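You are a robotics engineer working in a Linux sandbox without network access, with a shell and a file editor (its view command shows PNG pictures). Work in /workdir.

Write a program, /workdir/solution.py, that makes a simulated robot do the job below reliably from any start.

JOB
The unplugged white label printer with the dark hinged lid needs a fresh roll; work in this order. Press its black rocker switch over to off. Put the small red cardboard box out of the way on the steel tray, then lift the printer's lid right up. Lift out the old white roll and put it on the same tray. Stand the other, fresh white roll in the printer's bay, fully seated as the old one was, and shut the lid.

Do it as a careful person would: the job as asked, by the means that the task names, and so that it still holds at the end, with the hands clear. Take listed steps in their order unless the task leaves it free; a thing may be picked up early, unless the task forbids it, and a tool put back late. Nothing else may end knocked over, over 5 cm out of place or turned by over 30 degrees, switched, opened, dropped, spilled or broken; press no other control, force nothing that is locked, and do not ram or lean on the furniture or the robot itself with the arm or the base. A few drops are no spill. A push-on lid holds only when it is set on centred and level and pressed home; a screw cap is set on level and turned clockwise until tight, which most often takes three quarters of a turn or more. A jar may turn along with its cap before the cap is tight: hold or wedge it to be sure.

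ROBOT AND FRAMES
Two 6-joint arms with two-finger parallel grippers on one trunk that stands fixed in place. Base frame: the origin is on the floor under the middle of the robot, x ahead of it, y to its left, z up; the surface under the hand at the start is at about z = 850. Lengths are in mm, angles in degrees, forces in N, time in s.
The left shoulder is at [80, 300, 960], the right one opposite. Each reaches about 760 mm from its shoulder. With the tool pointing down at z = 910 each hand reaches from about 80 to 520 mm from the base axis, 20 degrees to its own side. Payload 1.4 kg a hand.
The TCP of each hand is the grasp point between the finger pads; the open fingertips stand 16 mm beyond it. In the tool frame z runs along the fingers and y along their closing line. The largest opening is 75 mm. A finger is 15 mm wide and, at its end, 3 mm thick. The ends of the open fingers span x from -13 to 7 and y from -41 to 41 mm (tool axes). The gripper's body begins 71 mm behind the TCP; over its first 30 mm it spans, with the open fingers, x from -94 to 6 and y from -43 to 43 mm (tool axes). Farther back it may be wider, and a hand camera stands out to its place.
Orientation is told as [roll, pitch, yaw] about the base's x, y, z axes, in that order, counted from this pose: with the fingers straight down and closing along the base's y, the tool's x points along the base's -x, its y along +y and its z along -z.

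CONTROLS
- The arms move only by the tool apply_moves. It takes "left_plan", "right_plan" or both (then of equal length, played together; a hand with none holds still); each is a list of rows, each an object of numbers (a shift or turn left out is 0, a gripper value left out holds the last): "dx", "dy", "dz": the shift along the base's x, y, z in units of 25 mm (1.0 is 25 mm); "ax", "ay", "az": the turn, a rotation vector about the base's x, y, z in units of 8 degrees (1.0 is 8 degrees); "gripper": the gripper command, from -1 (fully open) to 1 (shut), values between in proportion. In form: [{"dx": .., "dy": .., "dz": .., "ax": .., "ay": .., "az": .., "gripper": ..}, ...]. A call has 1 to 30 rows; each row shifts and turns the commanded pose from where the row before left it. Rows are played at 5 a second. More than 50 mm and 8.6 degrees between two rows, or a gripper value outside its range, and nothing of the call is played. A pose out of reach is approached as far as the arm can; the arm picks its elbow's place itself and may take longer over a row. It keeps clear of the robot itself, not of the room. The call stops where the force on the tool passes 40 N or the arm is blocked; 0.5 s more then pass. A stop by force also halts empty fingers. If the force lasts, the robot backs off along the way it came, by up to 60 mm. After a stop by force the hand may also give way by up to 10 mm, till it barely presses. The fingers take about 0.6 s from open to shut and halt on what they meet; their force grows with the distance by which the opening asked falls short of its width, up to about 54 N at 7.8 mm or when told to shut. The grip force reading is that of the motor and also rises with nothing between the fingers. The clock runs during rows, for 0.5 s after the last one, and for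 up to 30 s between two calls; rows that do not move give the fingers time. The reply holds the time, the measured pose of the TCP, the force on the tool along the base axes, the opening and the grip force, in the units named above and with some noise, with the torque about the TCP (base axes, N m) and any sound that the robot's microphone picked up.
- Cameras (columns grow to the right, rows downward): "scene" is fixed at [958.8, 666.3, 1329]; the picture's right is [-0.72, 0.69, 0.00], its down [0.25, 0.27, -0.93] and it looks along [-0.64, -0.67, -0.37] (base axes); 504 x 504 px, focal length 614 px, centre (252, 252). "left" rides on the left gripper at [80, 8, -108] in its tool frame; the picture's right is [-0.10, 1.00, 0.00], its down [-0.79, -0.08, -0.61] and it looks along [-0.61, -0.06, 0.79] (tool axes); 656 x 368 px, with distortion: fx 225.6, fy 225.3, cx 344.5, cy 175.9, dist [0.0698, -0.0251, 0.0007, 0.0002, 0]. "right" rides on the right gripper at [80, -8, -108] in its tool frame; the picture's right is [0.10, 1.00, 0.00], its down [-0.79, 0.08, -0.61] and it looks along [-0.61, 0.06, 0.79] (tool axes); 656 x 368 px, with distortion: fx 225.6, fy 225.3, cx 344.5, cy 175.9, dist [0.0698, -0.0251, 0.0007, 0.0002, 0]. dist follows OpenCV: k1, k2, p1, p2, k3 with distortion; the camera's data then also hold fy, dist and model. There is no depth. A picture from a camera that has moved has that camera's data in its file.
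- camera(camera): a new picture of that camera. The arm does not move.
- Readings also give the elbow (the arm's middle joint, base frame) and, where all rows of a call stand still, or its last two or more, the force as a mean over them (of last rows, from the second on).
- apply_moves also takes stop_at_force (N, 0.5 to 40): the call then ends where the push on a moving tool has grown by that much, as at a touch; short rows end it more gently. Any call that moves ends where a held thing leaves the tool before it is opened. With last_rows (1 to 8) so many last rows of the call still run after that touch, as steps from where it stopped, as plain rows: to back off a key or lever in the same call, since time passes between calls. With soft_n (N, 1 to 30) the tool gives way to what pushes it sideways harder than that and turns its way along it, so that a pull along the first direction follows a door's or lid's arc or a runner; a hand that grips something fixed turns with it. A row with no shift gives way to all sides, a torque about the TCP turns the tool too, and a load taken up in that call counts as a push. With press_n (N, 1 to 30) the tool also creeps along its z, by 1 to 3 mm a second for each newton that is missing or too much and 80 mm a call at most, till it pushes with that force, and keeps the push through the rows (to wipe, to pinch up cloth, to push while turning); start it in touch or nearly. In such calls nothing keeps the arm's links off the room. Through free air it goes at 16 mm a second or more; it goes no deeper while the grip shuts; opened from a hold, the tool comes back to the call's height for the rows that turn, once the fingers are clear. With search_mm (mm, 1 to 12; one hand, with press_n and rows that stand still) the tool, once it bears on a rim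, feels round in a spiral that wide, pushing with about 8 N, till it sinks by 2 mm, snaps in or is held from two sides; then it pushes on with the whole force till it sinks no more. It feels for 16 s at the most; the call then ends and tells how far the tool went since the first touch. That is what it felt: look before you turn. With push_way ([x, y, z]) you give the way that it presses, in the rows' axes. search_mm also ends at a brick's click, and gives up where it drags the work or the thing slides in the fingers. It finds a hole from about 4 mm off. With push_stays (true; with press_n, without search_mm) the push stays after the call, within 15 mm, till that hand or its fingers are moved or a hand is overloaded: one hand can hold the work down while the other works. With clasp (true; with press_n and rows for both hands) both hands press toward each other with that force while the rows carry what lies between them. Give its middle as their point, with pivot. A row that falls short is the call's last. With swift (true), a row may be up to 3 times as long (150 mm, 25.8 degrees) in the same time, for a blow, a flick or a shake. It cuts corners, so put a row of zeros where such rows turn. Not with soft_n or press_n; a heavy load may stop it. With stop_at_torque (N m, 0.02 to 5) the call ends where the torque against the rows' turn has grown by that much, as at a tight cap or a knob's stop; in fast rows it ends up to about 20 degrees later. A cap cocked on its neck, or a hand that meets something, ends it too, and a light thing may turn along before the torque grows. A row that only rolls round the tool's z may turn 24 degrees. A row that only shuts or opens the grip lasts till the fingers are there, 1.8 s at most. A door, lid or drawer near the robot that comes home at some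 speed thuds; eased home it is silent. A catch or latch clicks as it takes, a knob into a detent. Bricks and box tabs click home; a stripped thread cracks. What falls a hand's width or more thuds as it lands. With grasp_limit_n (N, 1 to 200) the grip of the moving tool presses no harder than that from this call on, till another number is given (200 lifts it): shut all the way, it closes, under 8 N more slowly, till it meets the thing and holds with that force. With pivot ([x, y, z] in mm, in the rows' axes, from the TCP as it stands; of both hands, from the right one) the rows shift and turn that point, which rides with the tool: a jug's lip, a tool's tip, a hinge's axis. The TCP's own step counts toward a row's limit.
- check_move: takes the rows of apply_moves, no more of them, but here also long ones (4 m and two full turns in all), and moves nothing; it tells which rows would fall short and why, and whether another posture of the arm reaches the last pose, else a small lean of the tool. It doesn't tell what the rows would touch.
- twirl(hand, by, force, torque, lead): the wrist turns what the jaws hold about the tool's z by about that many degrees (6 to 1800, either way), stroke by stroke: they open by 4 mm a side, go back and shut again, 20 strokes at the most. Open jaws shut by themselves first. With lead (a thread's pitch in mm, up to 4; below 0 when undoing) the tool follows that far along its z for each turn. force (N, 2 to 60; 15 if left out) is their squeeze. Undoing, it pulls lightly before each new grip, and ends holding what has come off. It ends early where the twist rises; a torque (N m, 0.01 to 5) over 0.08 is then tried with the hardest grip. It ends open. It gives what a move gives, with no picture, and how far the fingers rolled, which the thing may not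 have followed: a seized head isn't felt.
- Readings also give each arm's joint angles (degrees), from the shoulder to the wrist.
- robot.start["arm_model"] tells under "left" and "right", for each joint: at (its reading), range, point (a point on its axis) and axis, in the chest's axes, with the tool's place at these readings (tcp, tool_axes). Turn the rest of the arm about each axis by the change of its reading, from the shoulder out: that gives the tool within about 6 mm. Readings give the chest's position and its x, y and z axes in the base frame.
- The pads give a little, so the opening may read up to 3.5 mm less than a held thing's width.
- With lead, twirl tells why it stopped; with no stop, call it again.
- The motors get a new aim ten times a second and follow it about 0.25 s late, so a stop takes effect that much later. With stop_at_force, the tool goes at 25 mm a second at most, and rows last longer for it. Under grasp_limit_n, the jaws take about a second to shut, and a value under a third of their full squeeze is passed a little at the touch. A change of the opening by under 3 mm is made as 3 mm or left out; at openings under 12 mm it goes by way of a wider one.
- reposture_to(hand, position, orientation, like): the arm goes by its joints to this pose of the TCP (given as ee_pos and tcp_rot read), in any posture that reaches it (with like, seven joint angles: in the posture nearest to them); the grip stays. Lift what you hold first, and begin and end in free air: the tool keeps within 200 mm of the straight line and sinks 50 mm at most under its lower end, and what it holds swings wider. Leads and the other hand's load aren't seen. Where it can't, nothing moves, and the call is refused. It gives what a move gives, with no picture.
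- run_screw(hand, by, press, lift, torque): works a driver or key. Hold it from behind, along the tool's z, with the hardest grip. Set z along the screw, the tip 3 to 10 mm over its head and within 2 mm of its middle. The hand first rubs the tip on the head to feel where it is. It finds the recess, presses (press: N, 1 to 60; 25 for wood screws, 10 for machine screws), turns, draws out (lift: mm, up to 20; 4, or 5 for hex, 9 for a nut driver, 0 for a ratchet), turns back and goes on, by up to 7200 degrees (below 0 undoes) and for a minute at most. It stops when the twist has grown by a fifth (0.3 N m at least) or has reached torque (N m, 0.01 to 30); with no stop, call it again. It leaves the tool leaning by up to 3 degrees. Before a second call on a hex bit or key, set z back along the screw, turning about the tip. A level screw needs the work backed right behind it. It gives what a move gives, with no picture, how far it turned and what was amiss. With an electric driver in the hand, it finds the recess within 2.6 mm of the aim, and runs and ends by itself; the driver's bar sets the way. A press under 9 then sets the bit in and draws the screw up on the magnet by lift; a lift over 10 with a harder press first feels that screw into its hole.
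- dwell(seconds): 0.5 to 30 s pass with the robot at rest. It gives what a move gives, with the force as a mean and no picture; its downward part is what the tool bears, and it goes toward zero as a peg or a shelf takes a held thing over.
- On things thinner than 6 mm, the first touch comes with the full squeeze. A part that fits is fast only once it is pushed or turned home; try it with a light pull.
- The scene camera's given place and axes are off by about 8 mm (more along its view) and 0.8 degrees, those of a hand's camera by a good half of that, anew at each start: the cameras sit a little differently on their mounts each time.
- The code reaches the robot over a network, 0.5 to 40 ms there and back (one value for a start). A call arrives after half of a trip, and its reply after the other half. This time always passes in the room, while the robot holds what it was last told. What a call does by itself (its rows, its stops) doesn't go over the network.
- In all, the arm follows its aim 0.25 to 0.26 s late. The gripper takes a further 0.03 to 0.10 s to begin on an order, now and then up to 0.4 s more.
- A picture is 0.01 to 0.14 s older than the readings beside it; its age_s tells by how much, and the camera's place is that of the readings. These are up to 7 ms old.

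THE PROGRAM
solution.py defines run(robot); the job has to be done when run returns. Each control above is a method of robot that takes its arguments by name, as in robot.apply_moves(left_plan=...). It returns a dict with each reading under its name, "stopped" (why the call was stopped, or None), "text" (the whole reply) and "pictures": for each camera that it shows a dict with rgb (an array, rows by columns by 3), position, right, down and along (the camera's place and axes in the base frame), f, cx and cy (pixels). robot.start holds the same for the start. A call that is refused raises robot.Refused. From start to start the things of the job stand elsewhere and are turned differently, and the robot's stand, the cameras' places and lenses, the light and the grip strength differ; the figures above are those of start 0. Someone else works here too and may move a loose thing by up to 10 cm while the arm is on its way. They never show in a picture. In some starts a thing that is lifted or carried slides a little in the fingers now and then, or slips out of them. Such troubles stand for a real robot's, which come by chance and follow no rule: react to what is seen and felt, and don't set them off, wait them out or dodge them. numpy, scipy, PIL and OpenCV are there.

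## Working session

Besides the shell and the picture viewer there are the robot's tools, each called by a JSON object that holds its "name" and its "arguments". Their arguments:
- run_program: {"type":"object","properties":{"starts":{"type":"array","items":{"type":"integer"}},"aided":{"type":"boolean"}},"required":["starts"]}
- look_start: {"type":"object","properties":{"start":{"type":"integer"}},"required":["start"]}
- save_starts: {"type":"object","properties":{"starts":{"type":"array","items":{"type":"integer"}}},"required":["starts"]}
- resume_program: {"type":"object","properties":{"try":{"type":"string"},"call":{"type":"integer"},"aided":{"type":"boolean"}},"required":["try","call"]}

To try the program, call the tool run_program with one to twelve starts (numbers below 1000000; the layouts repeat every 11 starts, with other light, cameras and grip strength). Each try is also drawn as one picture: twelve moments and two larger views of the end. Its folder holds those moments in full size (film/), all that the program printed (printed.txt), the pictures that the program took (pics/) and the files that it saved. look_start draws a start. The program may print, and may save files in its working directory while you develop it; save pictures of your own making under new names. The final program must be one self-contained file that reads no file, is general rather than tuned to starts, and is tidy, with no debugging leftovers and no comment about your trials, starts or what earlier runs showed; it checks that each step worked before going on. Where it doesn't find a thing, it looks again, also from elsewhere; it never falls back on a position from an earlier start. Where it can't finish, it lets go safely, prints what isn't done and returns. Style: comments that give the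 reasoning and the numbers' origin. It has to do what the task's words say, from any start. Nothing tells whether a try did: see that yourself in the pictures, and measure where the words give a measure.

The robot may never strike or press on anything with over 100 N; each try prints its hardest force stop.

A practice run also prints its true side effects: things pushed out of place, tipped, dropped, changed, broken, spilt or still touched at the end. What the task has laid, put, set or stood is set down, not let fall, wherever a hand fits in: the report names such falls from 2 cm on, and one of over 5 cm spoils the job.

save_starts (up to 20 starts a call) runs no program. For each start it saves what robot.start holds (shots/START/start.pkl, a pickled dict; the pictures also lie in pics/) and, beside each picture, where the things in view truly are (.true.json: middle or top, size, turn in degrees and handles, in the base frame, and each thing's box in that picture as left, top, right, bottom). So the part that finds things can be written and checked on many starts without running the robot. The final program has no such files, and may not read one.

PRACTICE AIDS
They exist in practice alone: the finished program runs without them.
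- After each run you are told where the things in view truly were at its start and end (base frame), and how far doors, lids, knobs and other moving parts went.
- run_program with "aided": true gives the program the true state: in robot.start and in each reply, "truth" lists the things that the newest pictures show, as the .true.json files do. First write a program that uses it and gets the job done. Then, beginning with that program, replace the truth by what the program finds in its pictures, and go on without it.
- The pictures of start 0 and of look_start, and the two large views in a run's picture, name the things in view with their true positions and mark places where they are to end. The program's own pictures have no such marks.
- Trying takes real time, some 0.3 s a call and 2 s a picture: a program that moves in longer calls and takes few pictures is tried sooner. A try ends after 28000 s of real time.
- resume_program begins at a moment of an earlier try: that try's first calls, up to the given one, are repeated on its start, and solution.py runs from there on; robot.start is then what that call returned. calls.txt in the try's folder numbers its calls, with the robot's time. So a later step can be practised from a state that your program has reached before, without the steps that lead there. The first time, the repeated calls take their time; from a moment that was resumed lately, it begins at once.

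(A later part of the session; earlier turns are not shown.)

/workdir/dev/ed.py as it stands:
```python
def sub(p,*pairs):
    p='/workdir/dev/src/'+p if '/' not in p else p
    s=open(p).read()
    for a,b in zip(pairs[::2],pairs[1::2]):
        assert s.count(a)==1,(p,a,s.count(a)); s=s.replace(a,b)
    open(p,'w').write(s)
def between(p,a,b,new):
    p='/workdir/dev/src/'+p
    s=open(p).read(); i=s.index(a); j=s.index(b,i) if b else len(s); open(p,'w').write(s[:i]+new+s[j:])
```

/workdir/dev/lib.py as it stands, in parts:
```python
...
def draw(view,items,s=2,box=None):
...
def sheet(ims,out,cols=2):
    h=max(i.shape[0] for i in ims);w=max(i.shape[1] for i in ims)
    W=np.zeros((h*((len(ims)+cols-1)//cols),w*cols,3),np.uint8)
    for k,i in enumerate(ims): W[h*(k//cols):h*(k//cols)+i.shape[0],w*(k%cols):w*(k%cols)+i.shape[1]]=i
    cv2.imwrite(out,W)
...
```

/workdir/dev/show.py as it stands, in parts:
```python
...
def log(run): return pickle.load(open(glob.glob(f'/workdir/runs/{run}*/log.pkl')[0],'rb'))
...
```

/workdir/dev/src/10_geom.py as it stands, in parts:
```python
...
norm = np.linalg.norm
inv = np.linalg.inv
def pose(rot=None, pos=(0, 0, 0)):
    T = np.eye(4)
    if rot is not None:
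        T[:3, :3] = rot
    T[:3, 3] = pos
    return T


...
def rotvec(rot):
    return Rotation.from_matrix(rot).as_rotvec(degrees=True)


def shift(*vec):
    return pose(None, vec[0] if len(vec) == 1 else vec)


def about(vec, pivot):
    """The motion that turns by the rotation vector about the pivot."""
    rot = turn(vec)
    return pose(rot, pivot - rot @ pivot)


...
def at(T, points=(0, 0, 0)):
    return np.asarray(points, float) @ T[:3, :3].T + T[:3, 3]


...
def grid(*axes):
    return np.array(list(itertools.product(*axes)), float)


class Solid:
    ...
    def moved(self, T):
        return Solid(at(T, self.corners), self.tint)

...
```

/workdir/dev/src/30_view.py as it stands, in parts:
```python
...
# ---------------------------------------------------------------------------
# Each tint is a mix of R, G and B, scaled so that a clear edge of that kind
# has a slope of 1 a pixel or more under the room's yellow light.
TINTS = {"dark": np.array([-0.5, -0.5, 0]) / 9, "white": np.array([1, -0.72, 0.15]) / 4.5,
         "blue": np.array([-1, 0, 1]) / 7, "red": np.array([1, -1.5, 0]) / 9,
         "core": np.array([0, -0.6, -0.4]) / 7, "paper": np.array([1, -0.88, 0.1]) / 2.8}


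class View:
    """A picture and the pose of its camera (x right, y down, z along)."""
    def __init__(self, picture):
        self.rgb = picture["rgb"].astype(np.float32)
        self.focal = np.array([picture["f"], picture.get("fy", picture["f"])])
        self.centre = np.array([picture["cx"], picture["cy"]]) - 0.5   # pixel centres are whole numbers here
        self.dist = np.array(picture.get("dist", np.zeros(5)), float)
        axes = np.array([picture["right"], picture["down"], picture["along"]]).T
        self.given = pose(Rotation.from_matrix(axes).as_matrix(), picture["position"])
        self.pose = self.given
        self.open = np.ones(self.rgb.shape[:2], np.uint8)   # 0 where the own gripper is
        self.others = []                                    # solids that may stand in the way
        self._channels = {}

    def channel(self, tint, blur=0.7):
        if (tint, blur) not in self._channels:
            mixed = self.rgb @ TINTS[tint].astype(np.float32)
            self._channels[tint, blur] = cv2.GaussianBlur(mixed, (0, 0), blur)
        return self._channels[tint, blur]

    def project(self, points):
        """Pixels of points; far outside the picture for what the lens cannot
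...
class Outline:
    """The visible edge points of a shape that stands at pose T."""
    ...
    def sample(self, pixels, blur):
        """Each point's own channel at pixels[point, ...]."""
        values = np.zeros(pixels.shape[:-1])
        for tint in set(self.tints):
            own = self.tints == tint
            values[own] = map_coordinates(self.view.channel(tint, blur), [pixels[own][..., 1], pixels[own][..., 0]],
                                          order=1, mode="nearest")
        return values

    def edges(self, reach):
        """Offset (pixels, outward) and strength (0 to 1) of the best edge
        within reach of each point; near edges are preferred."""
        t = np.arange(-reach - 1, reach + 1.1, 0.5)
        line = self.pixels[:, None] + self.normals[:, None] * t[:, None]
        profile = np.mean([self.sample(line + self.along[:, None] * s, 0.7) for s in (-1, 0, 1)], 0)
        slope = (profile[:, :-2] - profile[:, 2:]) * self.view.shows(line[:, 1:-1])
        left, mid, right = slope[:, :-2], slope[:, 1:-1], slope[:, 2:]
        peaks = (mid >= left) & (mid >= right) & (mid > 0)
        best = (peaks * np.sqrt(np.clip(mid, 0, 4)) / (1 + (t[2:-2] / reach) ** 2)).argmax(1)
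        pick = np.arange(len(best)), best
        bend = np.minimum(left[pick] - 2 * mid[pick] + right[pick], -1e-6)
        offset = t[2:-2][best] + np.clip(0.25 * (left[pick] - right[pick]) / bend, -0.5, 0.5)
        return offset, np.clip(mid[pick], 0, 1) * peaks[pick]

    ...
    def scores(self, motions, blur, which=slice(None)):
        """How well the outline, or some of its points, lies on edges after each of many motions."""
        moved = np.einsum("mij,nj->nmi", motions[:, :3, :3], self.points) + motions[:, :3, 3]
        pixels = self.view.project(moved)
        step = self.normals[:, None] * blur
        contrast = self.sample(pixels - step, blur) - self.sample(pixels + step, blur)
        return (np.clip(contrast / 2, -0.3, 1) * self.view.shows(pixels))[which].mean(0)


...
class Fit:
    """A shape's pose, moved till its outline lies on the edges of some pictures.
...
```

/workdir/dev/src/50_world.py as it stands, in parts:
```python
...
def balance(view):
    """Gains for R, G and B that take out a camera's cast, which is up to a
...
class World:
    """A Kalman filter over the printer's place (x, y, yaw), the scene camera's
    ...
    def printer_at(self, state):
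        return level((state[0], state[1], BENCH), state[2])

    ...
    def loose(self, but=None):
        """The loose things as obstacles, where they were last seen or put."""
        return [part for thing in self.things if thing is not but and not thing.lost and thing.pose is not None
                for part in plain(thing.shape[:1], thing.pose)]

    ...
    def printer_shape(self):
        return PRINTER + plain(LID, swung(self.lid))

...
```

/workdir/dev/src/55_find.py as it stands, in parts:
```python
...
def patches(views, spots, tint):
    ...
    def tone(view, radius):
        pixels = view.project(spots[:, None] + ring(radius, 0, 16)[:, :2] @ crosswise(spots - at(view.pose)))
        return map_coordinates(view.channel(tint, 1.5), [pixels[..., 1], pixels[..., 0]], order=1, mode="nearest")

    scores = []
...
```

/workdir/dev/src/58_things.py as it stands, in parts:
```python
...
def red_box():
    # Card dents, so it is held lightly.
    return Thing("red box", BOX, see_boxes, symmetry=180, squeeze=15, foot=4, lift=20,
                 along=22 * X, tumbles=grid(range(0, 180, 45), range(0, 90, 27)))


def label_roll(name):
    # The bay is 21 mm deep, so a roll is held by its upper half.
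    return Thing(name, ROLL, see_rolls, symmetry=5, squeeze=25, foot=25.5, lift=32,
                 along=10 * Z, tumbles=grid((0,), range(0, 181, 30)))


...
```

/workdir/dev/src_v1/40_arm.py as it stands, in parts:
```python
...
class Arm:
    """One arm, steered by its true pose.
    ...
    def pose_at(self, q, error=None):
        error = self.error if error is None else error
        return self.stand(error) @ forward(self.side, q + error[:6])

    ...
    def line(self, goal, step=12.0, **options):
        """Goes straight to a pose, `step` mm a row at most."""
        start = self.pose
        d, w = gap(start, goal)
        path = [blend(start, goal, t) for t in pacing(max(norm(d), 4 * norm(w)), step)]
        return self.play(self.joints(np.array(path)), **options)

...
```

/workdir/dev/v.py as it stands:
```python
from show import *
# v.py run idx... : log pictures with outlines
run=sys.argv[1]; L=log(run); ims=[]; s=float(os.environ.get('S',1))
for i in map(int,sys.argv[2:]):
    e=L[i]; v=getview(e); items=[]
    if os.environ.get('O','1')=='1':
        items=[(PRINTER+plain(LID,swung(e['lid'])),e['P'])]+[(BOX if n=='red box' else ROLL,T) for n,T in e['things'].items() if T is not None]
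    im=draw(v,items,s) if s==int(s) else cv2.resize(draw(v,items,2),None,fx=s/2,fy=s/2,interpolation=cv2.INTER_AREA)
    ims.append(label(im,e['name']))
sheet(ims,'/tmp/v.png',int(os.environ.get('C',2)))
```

View /tmp/v.png

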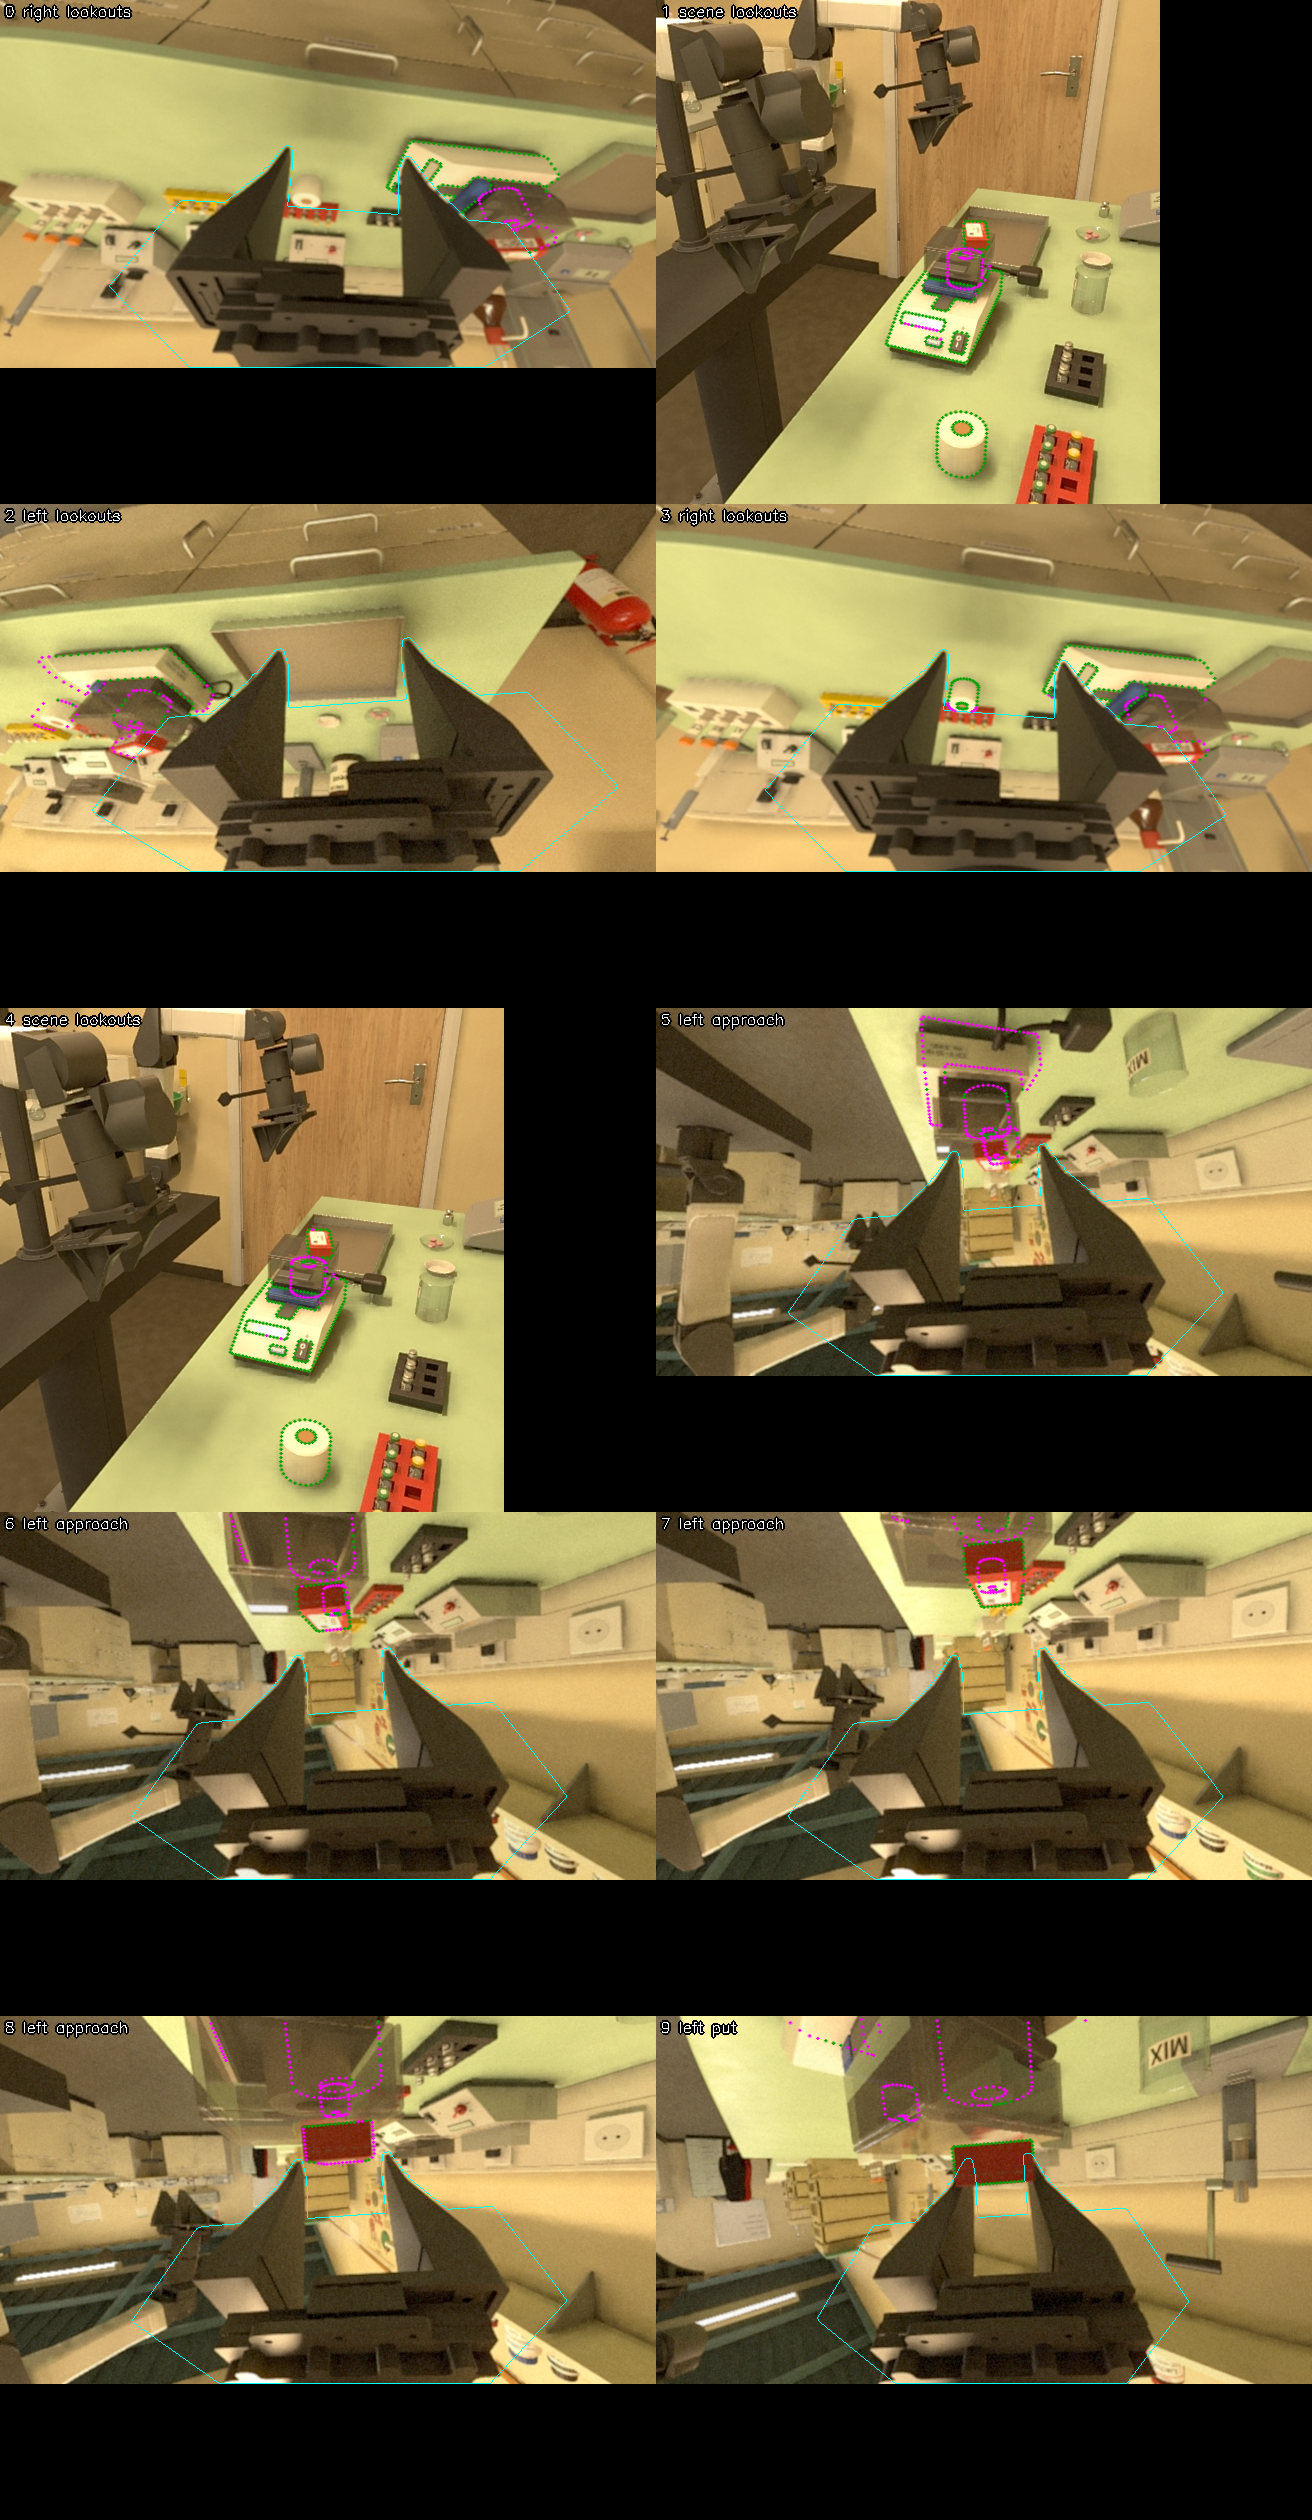

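```bash
cd /workdir/dev; cat show.py lib.py c2.py; ls; S=2 C=1 python v.py 018_start9 2 5
```

```text
from lib import *
def getview(e):
    v=View(e['pic']); v.pose=e['pose']; v.open=e['open']; return v
def log(run): return pickle.load(open(glob.glob(f'/workdir/runs/{run}*/log.pkl')[0],'rb'))
def crop(e,centre,items,s=3,size=(220,150)):
    v=getview(e); u=v.project(at(e['P'],centre)); h,w=v.open.shape
    x0=int(np.clip(u[0]-size[0]/2,0,w-size[0])); y0=int(np.clip(u[1]-size[1]/2,0,h-size[1]))
    return label(draw(v,items,s,(x0,y0,x0+size[0],y0+size[1])),e['name'])
import glob,pickle,json,os,sys
for _f in sorted(glob.glob('/workdir/dev/src/*.py')): exec(compile(open(_f).read(),_f,'exec'))
np.set_printoptions(precision=1,suppress=True,linewidth=200)
def draw(view,items,s=2,box=None):
    s=int(s)
    im=cv2.resize((255*(view.rgb[...,::-1]/255)**.7).astype(np.uint8),None,fx=s,fy=s,interpolation=cv2.INTER_CUBIC)
    for c in cv2.findContours(1-view.open,cv2.RETR_LIST,cv2.CHAIN_APPROX_SIMPLE)[0]: cv2.polylines(im,[(c*s).astype(np.int32)],True,(255,255,0),1)
    for shape,T in items:
        o=Outline(view,shape,T)
        if not len(o.points): continue
        off,st=o.edges(2)
        for p,a,b in zip(o.pixels,off,st):
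            cv2.circle(im,tuple(np.rint(((p+.5)*s-.5)*16).astype(int).tolist()),16,(0,160,0) if abs(a)<1.2 and b>.4 else (255,0,255),-1,cv2.LINE_AA,4)
    if box is not None: im=im[int(box[1]*s):int(box[3]*s),int(box[0]*s):int(box[2]*s)]
    return im
def sheet(ims,out,cols=2):
    h=max(i.shape[0] for i in ims);w=max(i.shape[1] for i in ims)
    W=np.zeros((h*((len(ims)+cols-1)//cols),w*cols,3),np.uint8)
    for k,i in enumerate(ims): W[h*(k//cols):h*(k//cols)+i.shape[0],w*(k%cols):w*(k%cols)+i.shape[1]]=i
    cv2.imwrite(out,W)
def label(im,t):
    im=np.ascontiguousarray(im); cv2.putText(im,t,(4,16),0,.5,(0,0,0),3); cv2.putText(im,t,(4,16),0,.5,(255,255,255),1); return im
def load_pic(path):
    p=json.load(open(path[:-4]+'.json')); p['rgb']=cv2.imread(path)[...,::-1].copy(); return p
def truth(i):
    seen={}
    for j in sorted(map(int,os.listdir('/workdir/shots'))):
        if j%11==i%11:
            for c in ['scene','left','right']:
                for t in json.load(open(f'/workdir/shots/{j}/pics/000_{c}.true.json'))['things']:
                    n=t['name']
                    if n=='label roll': n='old' if t['centre'][2]>900 else 'fresh'
                    seen.setdefault(n,t)
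    l=seen['label printer lid']['centre']
    seen['P']=level((l[0],l[1]-53,850))
    return seen
from show import *
import time
class FW(World):
    def __init__(s,P,lid=0): s.state=np.r_[at(P)[:2],yaw_of(P)]; s.lid=lid; s.tray=None; s.things=[]; s.known=True
def tp(t,C): return C@level((*t['centre'][:2],t['foot_top_z'][0]),t['yaw'])
if __name__=='__main__':
  for e in log('007')+log('006'):
    v=getview(e); tr=e['truth']; la=tr['label printer lid']['now']; W=FW(e['P'],la); C=e['P']@shift(-520,90,-850); t0=time.time()
    out=[e['name']]
    for f in see_boxes(W,v):
        d,w=gap(tp(tr['spare parts box'],C),f.pose); out.append(f'box {f.match:.2f} {f.count:.0f} {d} {(w[2]+90)%180-90:.1f}')
    for f in see_rolls(W,v):
        d=min((gap(tp(tr[k],C),f.pose)[0] for k in('old','fresh') if k in tr),key=norm); out.append(f'roll {f.match:.2f} {f.count:.0f} {d}')
    if e['name'].startswith(('home','scene','box over','box left','old over','old left')):
        s,T=see_tray(W,[v]); d,w=gap(tp(tr['steel tray'],C),T); out.append(f'tray {s:.2f} {d} {(yaw_of(T)-tr["steel tray"]["yaw"]+90)%180-90:.1f}')
    r=see_rocker(W,v); out+=[f'rocker {r:.1f} ({tr["label printer power switch"]["now"]})'] if r else []
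    a,s=see_lid(W,v); out.append(f'lid {a} ({la}) {s:.2f}')
    print(' | '.join(out),round(time.time()-t0,1))
ba0.py
base.py
c1.py
c2.py
c3.py
dbg.py
drop.py
e1.py
e2.py
e3.py
e4.py
ed.py
fake.py
kin.py
lib.py
mk.sh
mont.py
par.pkl
refine.py
reg.pkl
reg2.pkl
scenes.pkl
shapes0.py
show.py
sm.sh
src
src_v1
t1.py
t10.py
t2.py
t3.py
t4.py
t5.py
t6.py
t7.py
t8.py
t9.py
t_cast.py
t_dbg.py
t_f0.py
t_f1.py
t_f2.py
t_f3.py
t_f4.py
t_f5.py
t_f6.py
t_f7.py
t_f8.py
t_g.py
t_lid.py
t_map.py
t_notice.py
t_resc.py
t_track.py
v.py
zoom.py
```

View /tmp/v.png

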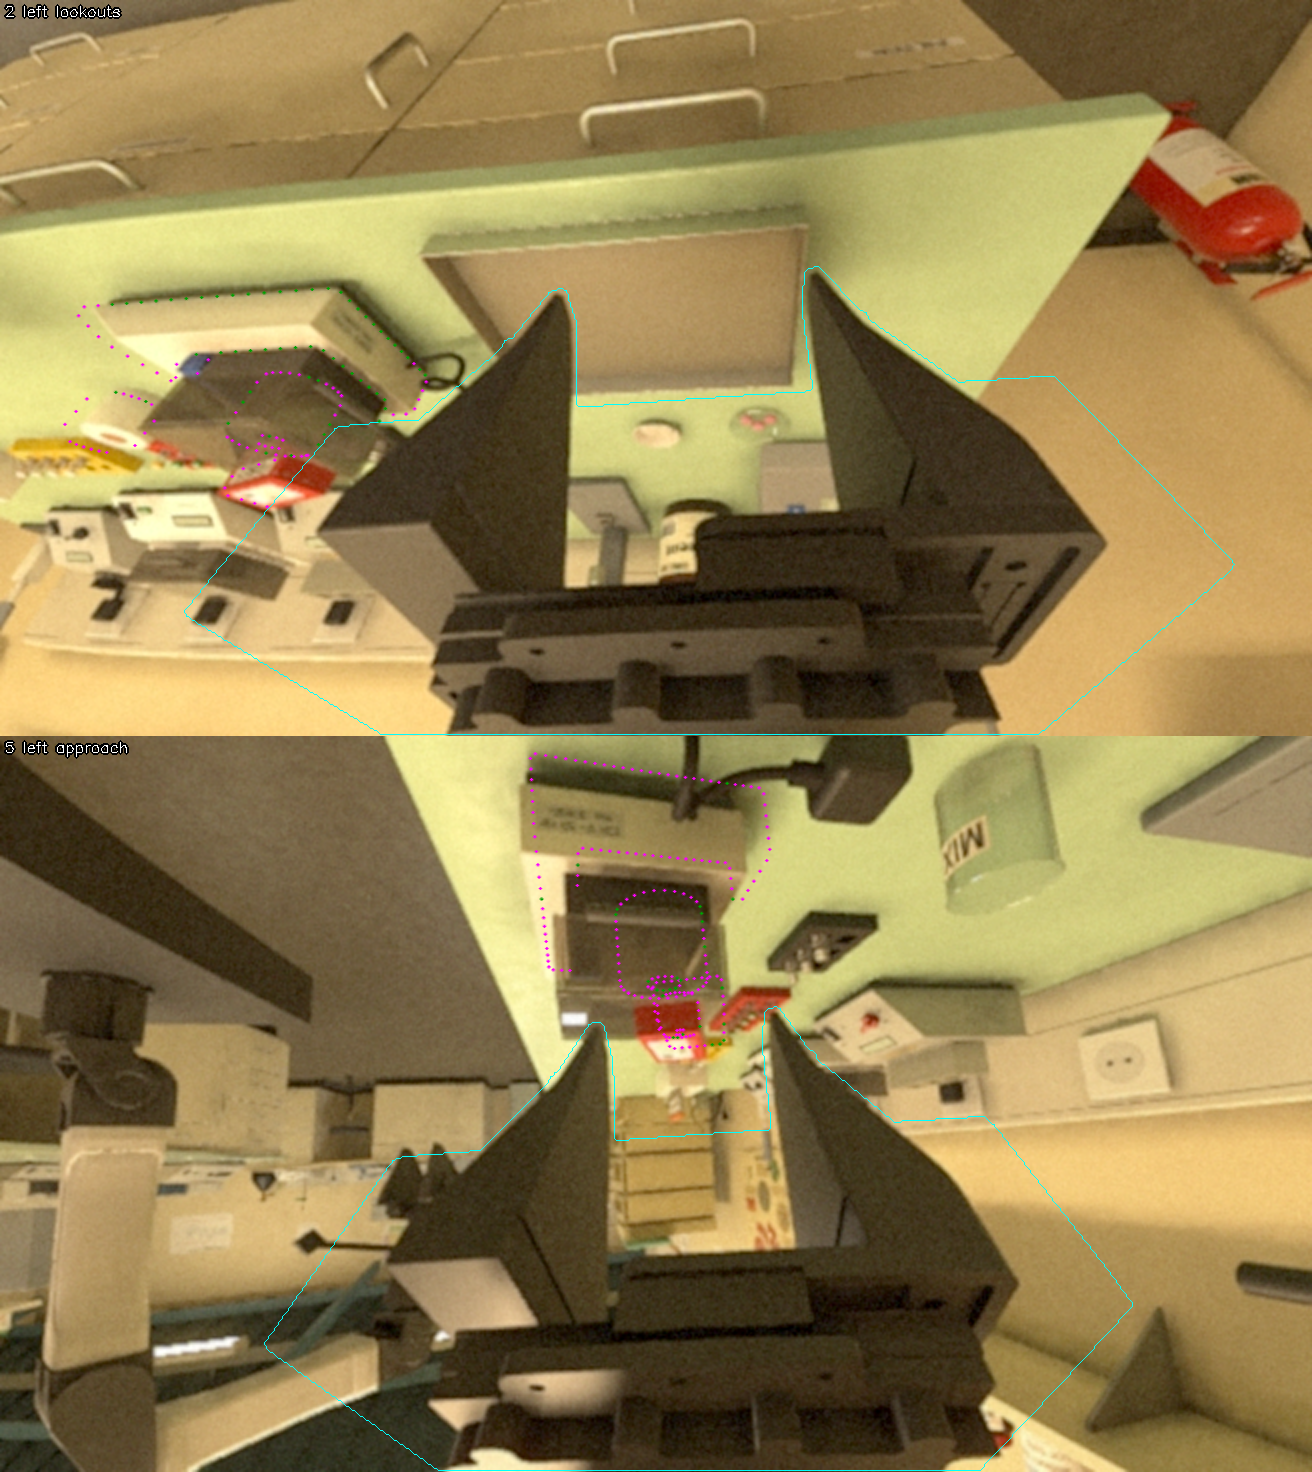

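```bash
cd /workdir/dev; cat > t_reg.py <<'E'
from show import *
import time
class R: pass
def world_of(e,L,i):
    W=World.__new__(World); pre=e['pre']; W.state=pre['state'].copy(); W.cov=pre['cov'].copy()
    W.slots={"scene": slice(3, 9), "left": slice(9, 21), "right": slice(21, 33)}; W.known=i>0; W.lid=L[i-1]['lid'] if 'swing' not in e['name'] else e['lid']; W.tray=e['tray']
    W.things=[red_box(),label_roll('old roll'),label_roll('fresh roll')]
    for t,T in zip(W.things,pre['loose']): t.pose=T
    if e['load']:
        for t in W.things:
            if t.name==e['load']: t.pose=e['things'][t.name]
    v=View(e['pic']); v.open=e['open']; name=e['hand'] or 'scene'; slot=W.slots[name]
    if e['hand']:
        a=Arm.__new__(Arm); a.side=1 if name=='left' else -1; a.mount=pre['mount']
        W.cov[slot, slot] += np.diag(np.r_[[0.15] * 6, [0] * 3, [0.4] * 3] ** 2) * (pre['travelled'] / 50 + 0.05)
        v.place=lambda s:a.pose_at(pre['q'],s[slot])@a.mount
    else: v.place = lambda state: shift(state[slot][3:]) @ about(state[slot][:3], at(v.given)) @ v.given
    v.pose=v.place(W.state); v.others=W.loose(); v.slot=slot
    return W,v
def setup(self,view):
    P, eye, shape = self.printer, at(view.pose), self.printer_shape()
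    slopes = np.zeros((6, len(self.state)))
    for i, nudge in enumerate(np.eye(len(self.state)) * 0.01):
        motion = view.pose @ inv(view.place(self.state + nudge)) @ self.printer_at(self.state + nudge) @ inv(P)
        slopes[:, i] = np.r_[rotvec(motion[:3, :3]), at(motion, eye) - eye] / 0.01
    return P,eye,shape,slopes @ self.cov @ slopes.T + np.diag([0.05] * 3 + [0.3] * 3) ** 2
def old(self,view):
    P,eye,shape,spread=setup(self,view); line = Outline(view, shape, P, 7)
    if len(line.points) < 15: return None
    reach = np.clip(3 * np.sqrt(np.diag(spread)[:3].max()), 1.5, 8)
    span = np.linspace(-reach, reach, 15)
    turns = np.array([about(w, eye) for w in grid(span, span, span[::2]) @ view.pose[:3, :3].T])
    fits = [Fit([view], shape, T, spread, eye, P) for T in (P, turns[line.scores(turns, 2.5).argmax()] @ P)]
    f=max(fits, key=lambda fit: fit.match); f.d2=f.moved@inv(spread)@f.moved if hasattr(f,'moved') else 0; f.n=len(line.points); return f
NOISE=np.random.default_rng(0).normal(size=(3000,6))
def new(self,view,k=3,gain=1.3):
    P,eye,shape,spread=setup(self,view); line = Outline(view, shape, P, 7)
    if len(line.points) < 15: return None
    motions=np.array([shift(m[3:])@about(m[:3],eye) for m in gain*NOISE@np.linalg.cholesky(spread).T])
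    fits=[Fit([view], shape, T, spread, eye, P) for T in (P,*motions[np.argsort(-line.scores(motions,2.5))[:k]]@P)]
    f=max(fits, key=lambda fit: fit.match); f.d2=f.moved@inv(spread)@f.moved if hasattr(f,'moved') else 0; f.n=len(line.points); return f
d=lambda f:'-' if f is None else f'{f.match:.2f} c{f.count:.0f} n{f.n} d{f.d2:.0f}'
if __name__=='__main__':
  for run in sys.argv[1:]:
    run,*n=run.split(':'); L=log(run+'/')
    for i,e in list(enumerate(L))[1:int(n[0]) if n else None]:
        W,v=world_of(e,L,i); t=time.time(); a=old(W,v); t1=time.time(); b=new(W,v); t2=time.time()
        if a is None: continue
        if e['hand']: W.cov[v.slot,v.slot]+=np.diag(W.ARM_DOUBT**2)
        c=new(W,v)
        print(run,e['name'],'A' if e['anchored'] else '-','|',d(a),'|',d(b),'|',d(c),f'{t1-t:.1f} {t2-t1:.1f}','*' if max(b.match,c.match)>a.match+.07 else '',flush=True)
E
python t_reg.py 018_start9:10 018_start0:12
```

```text
Traceback (most recent call last):
  File "/workdir/dev/t_reg.py", line 45, in <module>
    run,*n=run.split(':'); L=log(run+'/')
                             ~~~^^^^^^^^^
  File "/workdir/dev/show.py", line 4, in log
    def log(run): return pickle.load(open(glob.glob(f'/workdir/runs/{run}*/log.pkl')[0],'rb'))
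                                          ~~~~~~~~~~~~~~~~~~~~~~~~~~~~~~~~~~~~~~~~~~^^^
IndexError: list index out of range
```

```bash
cd /workdir/dev; sed -i "s#L=log(run+'/')#L=pickle.load(open(f'/workdir/runs/{run}/log.pkl','rb'))#" t_reg.py; python t_reg.py 018_start9:10 018_start0:12
```

```text
018_start9 1 scene lookouts A | 0.97 c178 n91 d2 | 0.97 c178 n91 d2 | 0.97 c178 n91 d2 0.2 0.5 
018_start9 2 left lookouts A | 0.66 c45 n31 d2 | 0.66 c45 n31 d2 | 0.77 c49 n31 d2 0.2 0.3 *
018_start9 3 right lookouts A | 0.97 c102 n45 d0 | 0.97 c102 n45 d0 | 0.98 c103 n45 d0 0.2 0.3 
018_start9 4 scene lookouts A | 0.97 c181 n88 d0 | 0.97 c181 n88 d0 | 0.97 c181 n88 d0 0.1 0.3 
018_start9 5 left approach - | 0.65 c57 n42 d10 | 0.65 c57 n42 d10 | 0.61 c53 n42 d1 0.1 0.2 
018_start0 1 scene lookouts A | 0.83 c98 n60 d1 | 0.83 c98 n60 d1 | 0.83 c98 n60 d1 0.2 0.5 
018_start0 2 left lookouts A | 0.78 c67 n39 d1 | 0.78 c67 n39 d1 | 0.78 c67 n39 d0 0.2 0.4 
018_start0 3 right lookouts A | 0.99 c97 n45 d1 | 0.99 c97 n45 d1 | 1.00 c97 n45 d0 0.2 0.4 
018_start0 4 left approach A | 0.80 c78 n46 d2 | 0.80 c78 n46 d2 | 0.81 c79 n46 d0 0.3 0.4 
018_start0 5 left approach A | 0.77 c33 n19 d0 | 0.77 c33 n19 d0 | 0.82 c36 n19 d0 0.2 0.4 
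018_start0 7 left put A | 0.72 c77 n53 d2 | 0.72 c77 n53 d2 | 0.80 c86 n53 d0 0.3 0.4 *
018_start0 8 left let_go A | 0.68 c68 n47 d1 | 0.68 c68 n47 d1 | 0.71 c69 n47 d0 0.2 0.3 
018_start0 9 left approach A | 0.96 c136 n63 d2 | 0.96 c136 n63 d2 | 0.96 c137 n63 d0 0.1 0.3 
018_start0 10 left approach A | 0.91 c104 n56 d0 | 0.91 c104 n56 d0 | 0.90 c103 n56 d0 0.1 0.3 
018_start0 11 left approach A | 0.90 c114 n61 d1 | 0.90 c114 n61 d1 | 0.92 c114 n61 d0 0.1 0.3 
```

```bash
cd /workdir/dev; cat > t_reg2.py <<'E'
from t_reg import *
run=sys.argv[1]; L=pickle.load(open(f'/workdir/runs/{run}/log.pkl','rb')); ims=[]
for i in map(int,sys.argv[2:]):
    e=L[i]; W,v=world_of(e,L,i); W.cov[v.slot,v.slot]+=np.diag(W.ARM_DOUBT**2); f=new(W,v,8); print(d(f),f.moved, at(inv(W.printer),at(v.pose)))
    u=v.project(at(f.pose,(0,0,50))); x0=int(np.clip(u[0]-120,0,656-240)); y0=int(np.clip(u[1]-75,0,368-150)); box=(x0,y0,x0+240,y0+150)
    ims.append(draw(v,[(W.printer_shape(),f.pose)],3,box))
    c=v.channel('white')[y0:y0+150,x0:x0+240]; ims.append(cv2.cvtColor(cv2.resize(np.clip(c*8,0,255).astype(np.uint8),None,fx=3,fy=3),cv2.COLOR_GRAY2BGR))
    print(balance(v))
sheet(ims,'/tmp/v.png',2)
E
python t_reg2.py 018_start9 2 5
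```

```text
0.77 c49 n31 d2 [ 2.3 -0.4  1.   5.  -1.8 -4. ] [-273.5  394.9  263.2]
[1. 1. 1.]
0.61 c53 n42 d1 [-0.9  0.3  0.  -6.3 -6.   5. ] [-51.4 306.4 214.9]
[1.  1.  0.9]
```

View /tmp/v.png

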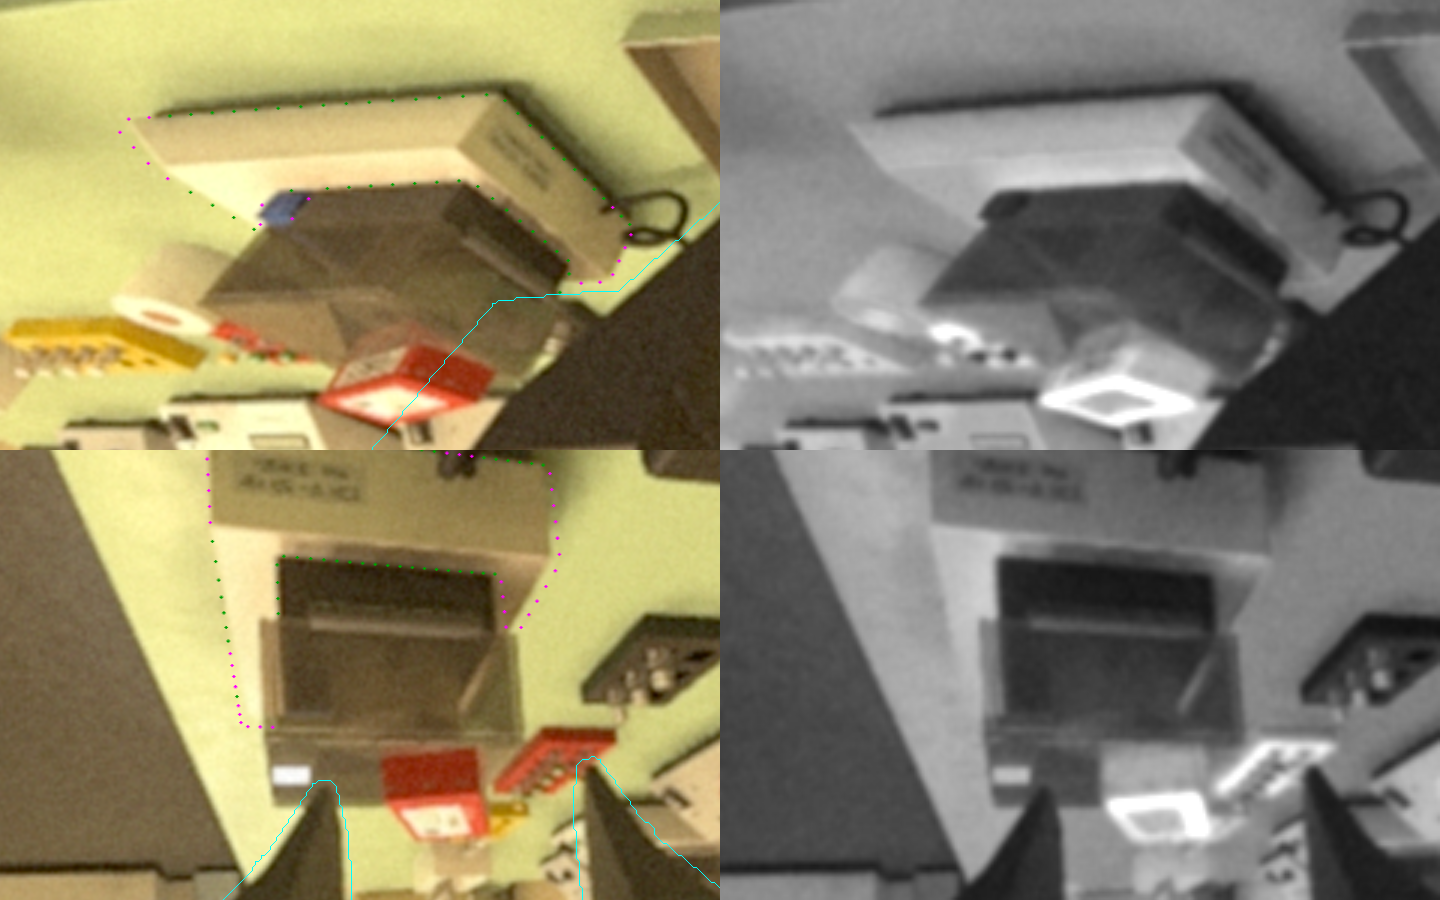

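```bash
cd /workdir/dev; cp -r src src_v2; python - <<'E'
from ed import *
sub('30_view.py',
'''# Each tint is a mix of R, G and B, scaled so that a clear edge of that kind
# has a slope of 1 a pixel or more under the room's yellow light.
TINTS = {"dark": np.array([-0.5, -0.5, 0]) / 9, "white": np.array([1, -0.72, 0.15]) / 4.5,
         "blue": np.array([-1, 0, 1]) / 7, "red": np.array([1, -1.5, 0]) / 9,
         "core": np.array([0, -0.6, -0.4]) / 7, "paper": np.array([1, -0.88, 0.1]) / 2.8}
''','''# Each tint has one or two mixes of R, G and B, scaled so that a clear edge of
# that kind has a slope of 1 a pixel or more under the room's yellow light. The
# second mix for white is 0 on the bench, so it also shows a face in the shade.
TINTS = {"dark": np.array([[-0.5, -0.5, 0]]) / 9, "white": np.array([[1, -0.72, 0.15], [1.3, -1.34, 0]]) / 4.5,
         "blue": np.array([[-1, 0, 1]]) / 7, "red": np.array([[1, -1.5, 0]]) / 9,
         "core": np.array([[0, -0.6, -0.4]]) / 7, "paper": np.array([[1, -0.88, 0.1]]) / 2.8}
''',
'''    def channel(self, tint, blur=0.7):
        if (tint, blur) not in self._channels:
            mixed = self.rgb @ TINTS[tint].astype(np.float32)
            self._channels[tint, blur] = cv2.GaussianBlur(mixed, (0, 0), blur)
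        return self._channels[tint, blur]
''','''    def tones(self, tint, blur, pixels):
        """The values of each of a tint's mixes at some pixels."""
        if (tint, blur) not in self._mixed:
            self._mixed[tint, blur] = [cv2.GaussianBlur(self.rgb @ mix, (0, 0), blur) for mix in TINTS[tint]]
        return np.array([map_coordinates(image, [pixels[..., 1], pixels[..., 0]], order=1, mode="nearest")
                         for image in self._mixed[tint, blur]])
''',
'self._channels = {}','self._mixed = {}',
'''        """Each point's own channel at pixels[point, ...]."""
        values = np.zeros(pixels.shape[:-1])
        for tint in set(self.tints):
            own = self.tints == tint
            values[own] = map_coordinates(self.view.channel(tint, blur), [pixels[own][..., 1], pixels[own][..., 0]],
                                          order=1, mode="nearest")
''','''        """The two mixes of each point's own tint at pixels[point, ...]."""
        values = np.zeros((2, *pixels.shape[:-1]))
        for tint in set(self.tints):
            own = self.tints == tint
            values[:, own] = self.view.tones(tint, blur, pixels[own])
''',
'slope = (profile[:, :-2] - profile[:, 2:]) * self','slope = (profile[..., :-2] - profile[..., 2:]).max(0) * self',
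'contrast = self.sample(pixels - step, blur) - self.sample(pixels + step, blur)','contrast = (self.sample(pixels - step, blur) - self.sample(pixels + step, blur)).max(0)')
sub('55_find.py','''        return map_coordinates(view.channel(tint, 1.5), [pixels[..., 1], pixels[..., 0]], order=1, mode="nearest")
''','''        return view.tones(tint, 1.5, pixels)[0]
''')
E
cat > t_reg3.py <<'E'
from t_reg import *
from multiprocessing import Pool
base=TINTS['white'].copy()
VAR={'one':base[:1],'two':base,'two.7':base*[[1],[.7]],'two1.4':base*[[1],[1.4]]}
def job(run):
    L=pickle.load(open(f'/workdir/runs/{run}/log.pkl','rb')); out=[]; gains={}
    for i,e in enumerate(L[:26]):
        if i==0 or 'pre' not in e or i%2 and i>9: continue
        row=[]
        for k,m in VAR.items():
            TINTS['white']=m; W,v=world_of(e,L,i)
            if run<'016':
                if e['hand'] not in gains: v.pose=e['pose']; o=v.others; v.others=[]; gains[e['hand']]=balance(v); v.others=o; v.pose=v.place(W.state)
                v.rgb*=gains[e['hand']]
            f=old(W,v)
            if f is None: break
            row.append((f.match,f.count,f.d2,norm(at(f.pose)-at(W.printer))))
        if row: out.append((run,e['name'],row))
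    return out
if __name__=='__main__':
    runs=[os.path.basename(os.path.dirname(p)) for p in sorted(glob.glob('/workdir/runs/01[58]*/log.pkl'))]
    out=sum(Pool(2).map(job,runs,1),[]); pickle.dump(out,open('reg3.pkl','wb'))
    A=np.array([r for *_,r in out]); np.set_printoptions(precision=2)
    print(len(A),list(VAR)); print('match',A[...,0].mean(0),'p10',np.percentile(A[...,0],10,0),'ok',((A[...,0]>.65)&(A[...,1]>30)).mean(0),'d2',A[...,2].mean(0))
    for (run,n,r) in out:
        if run=='018_start9' and int(n.split()[0])<10 or r[1][0]<r[0][0]-.04: print(run,n,np.array(r)[:,0],np.array(r)[:,2])
E
time python t_reg3.py
```

```text
245 ['one', 'two', 'two.7', 'two1.4']
match [0.86 0.89 0.89 0.89] p10 [0.7  0.74 0.74 0.74] ok [0.93 0.96 0.95 0.95] d2 [1.46 1.45 1.45 1.46]
015_start23 16 left swing_lid [0.62 0.58 0.63 0.58] [0.75 0.46 0.75 0.46]
015_start67 2 left lookouts [0.77 0.73 0.75 0.73] [1.17 1.13 1.2  1.13]
018_start9 1 scene lookouts [0.97 0.97 0.97 0.97] [2.25 2.31 2.32 2.26]
018_start9 2 left lookouts [0.66 0.75 0.75 0.78] [1.71 1.7  1.71 1.84]
018_start9 3 right lookouts [0.97 0.99 0.99 0.99] [0.02 0.02 0.02 0.02]
018_start9 4 scene lookouts [0.97 0.97 0.97 0.97] [0.25 0.26 0.27 0.26]
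018_start9 5 left approach [0.65 0.78 0.76 0.76] [ 9.65 10.79 10.86 10.28]
real	1m45.025s
user	3m23.569s
sys	0m2.693s
```

```bash
cd /workdir/dev; cat > t_reg2.py <<'E'
from t_reg import *
run=sys.argv[1]; L=pickle.load(open(f'/workdir/runs/{run}/log.pkl','rb')); ims=[]
for i in map(int,sys.argv[2:]):
  for wide in (0,1):
    e=L[i]; W,v=world_of(e,L,i); W.cov[v.slot,v.slot]+=np.diag(W.ARM_DOUBT**2)*wide*9; f=new(W,v,8) if wide else old(W,v); print(d(f),f.moved, at(inv(W.printer),at(v.pose)),at(inv(f.pose),at(v.pose)))
    u=v.project(at(f.pose,(0,0,50))); x0=int(np.clip(u[0]-120,0,656-240)); y0=int(np.clip(u[1]-90,0,368-150)); box=(x0,y0,x0+240,y0+150)
    ims.append(draw(v,[(W.printer_shape(),f.pose)],3,box))
print(e['pre']['mount'], v.focal, v.centre, v.dist*100)
sheet(ims,'/tmp/v.png',2)
E
python t_reg2.py 018_start9 2 5
```

```text
0.75 c51 n31 d2 [ 1.6  0.2  0.9  5.3  3.7 -3.1] [-273.5  394.9  263.2] [-278.9  391.4  266.4]
0.91 c58 n31 d1 [ 2.7 -0.4  1.4  4.4 -7.  -3.7] [-273.5  394.9  263.2] [-277.8  402.2  266.5]
0.78 c66 n42 d11 [  0.6  -0.4   0.8 -11.4 -14.3   7.7] [-51.4 306.4 214.9] [-39.9 320.5 206.9]
0.91 c77 n42 d2 [  1.5  -0.3   0.7 -10.9 -20.4   8.2] [-51.4 306.4 214.9] [-40.3 326.5 206.2]
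[[  -0.1   -0.8   -0.6   73.3]
 [   1.    -0.1   -0.1    8. ]
 [   0.    -0.6    0.8 -105.7]
 [   0.     0.     0.     1. ]] [225.6 225.3] [344.  175.4] [ 7.  -2.5  0.1  0.   0. ]
```

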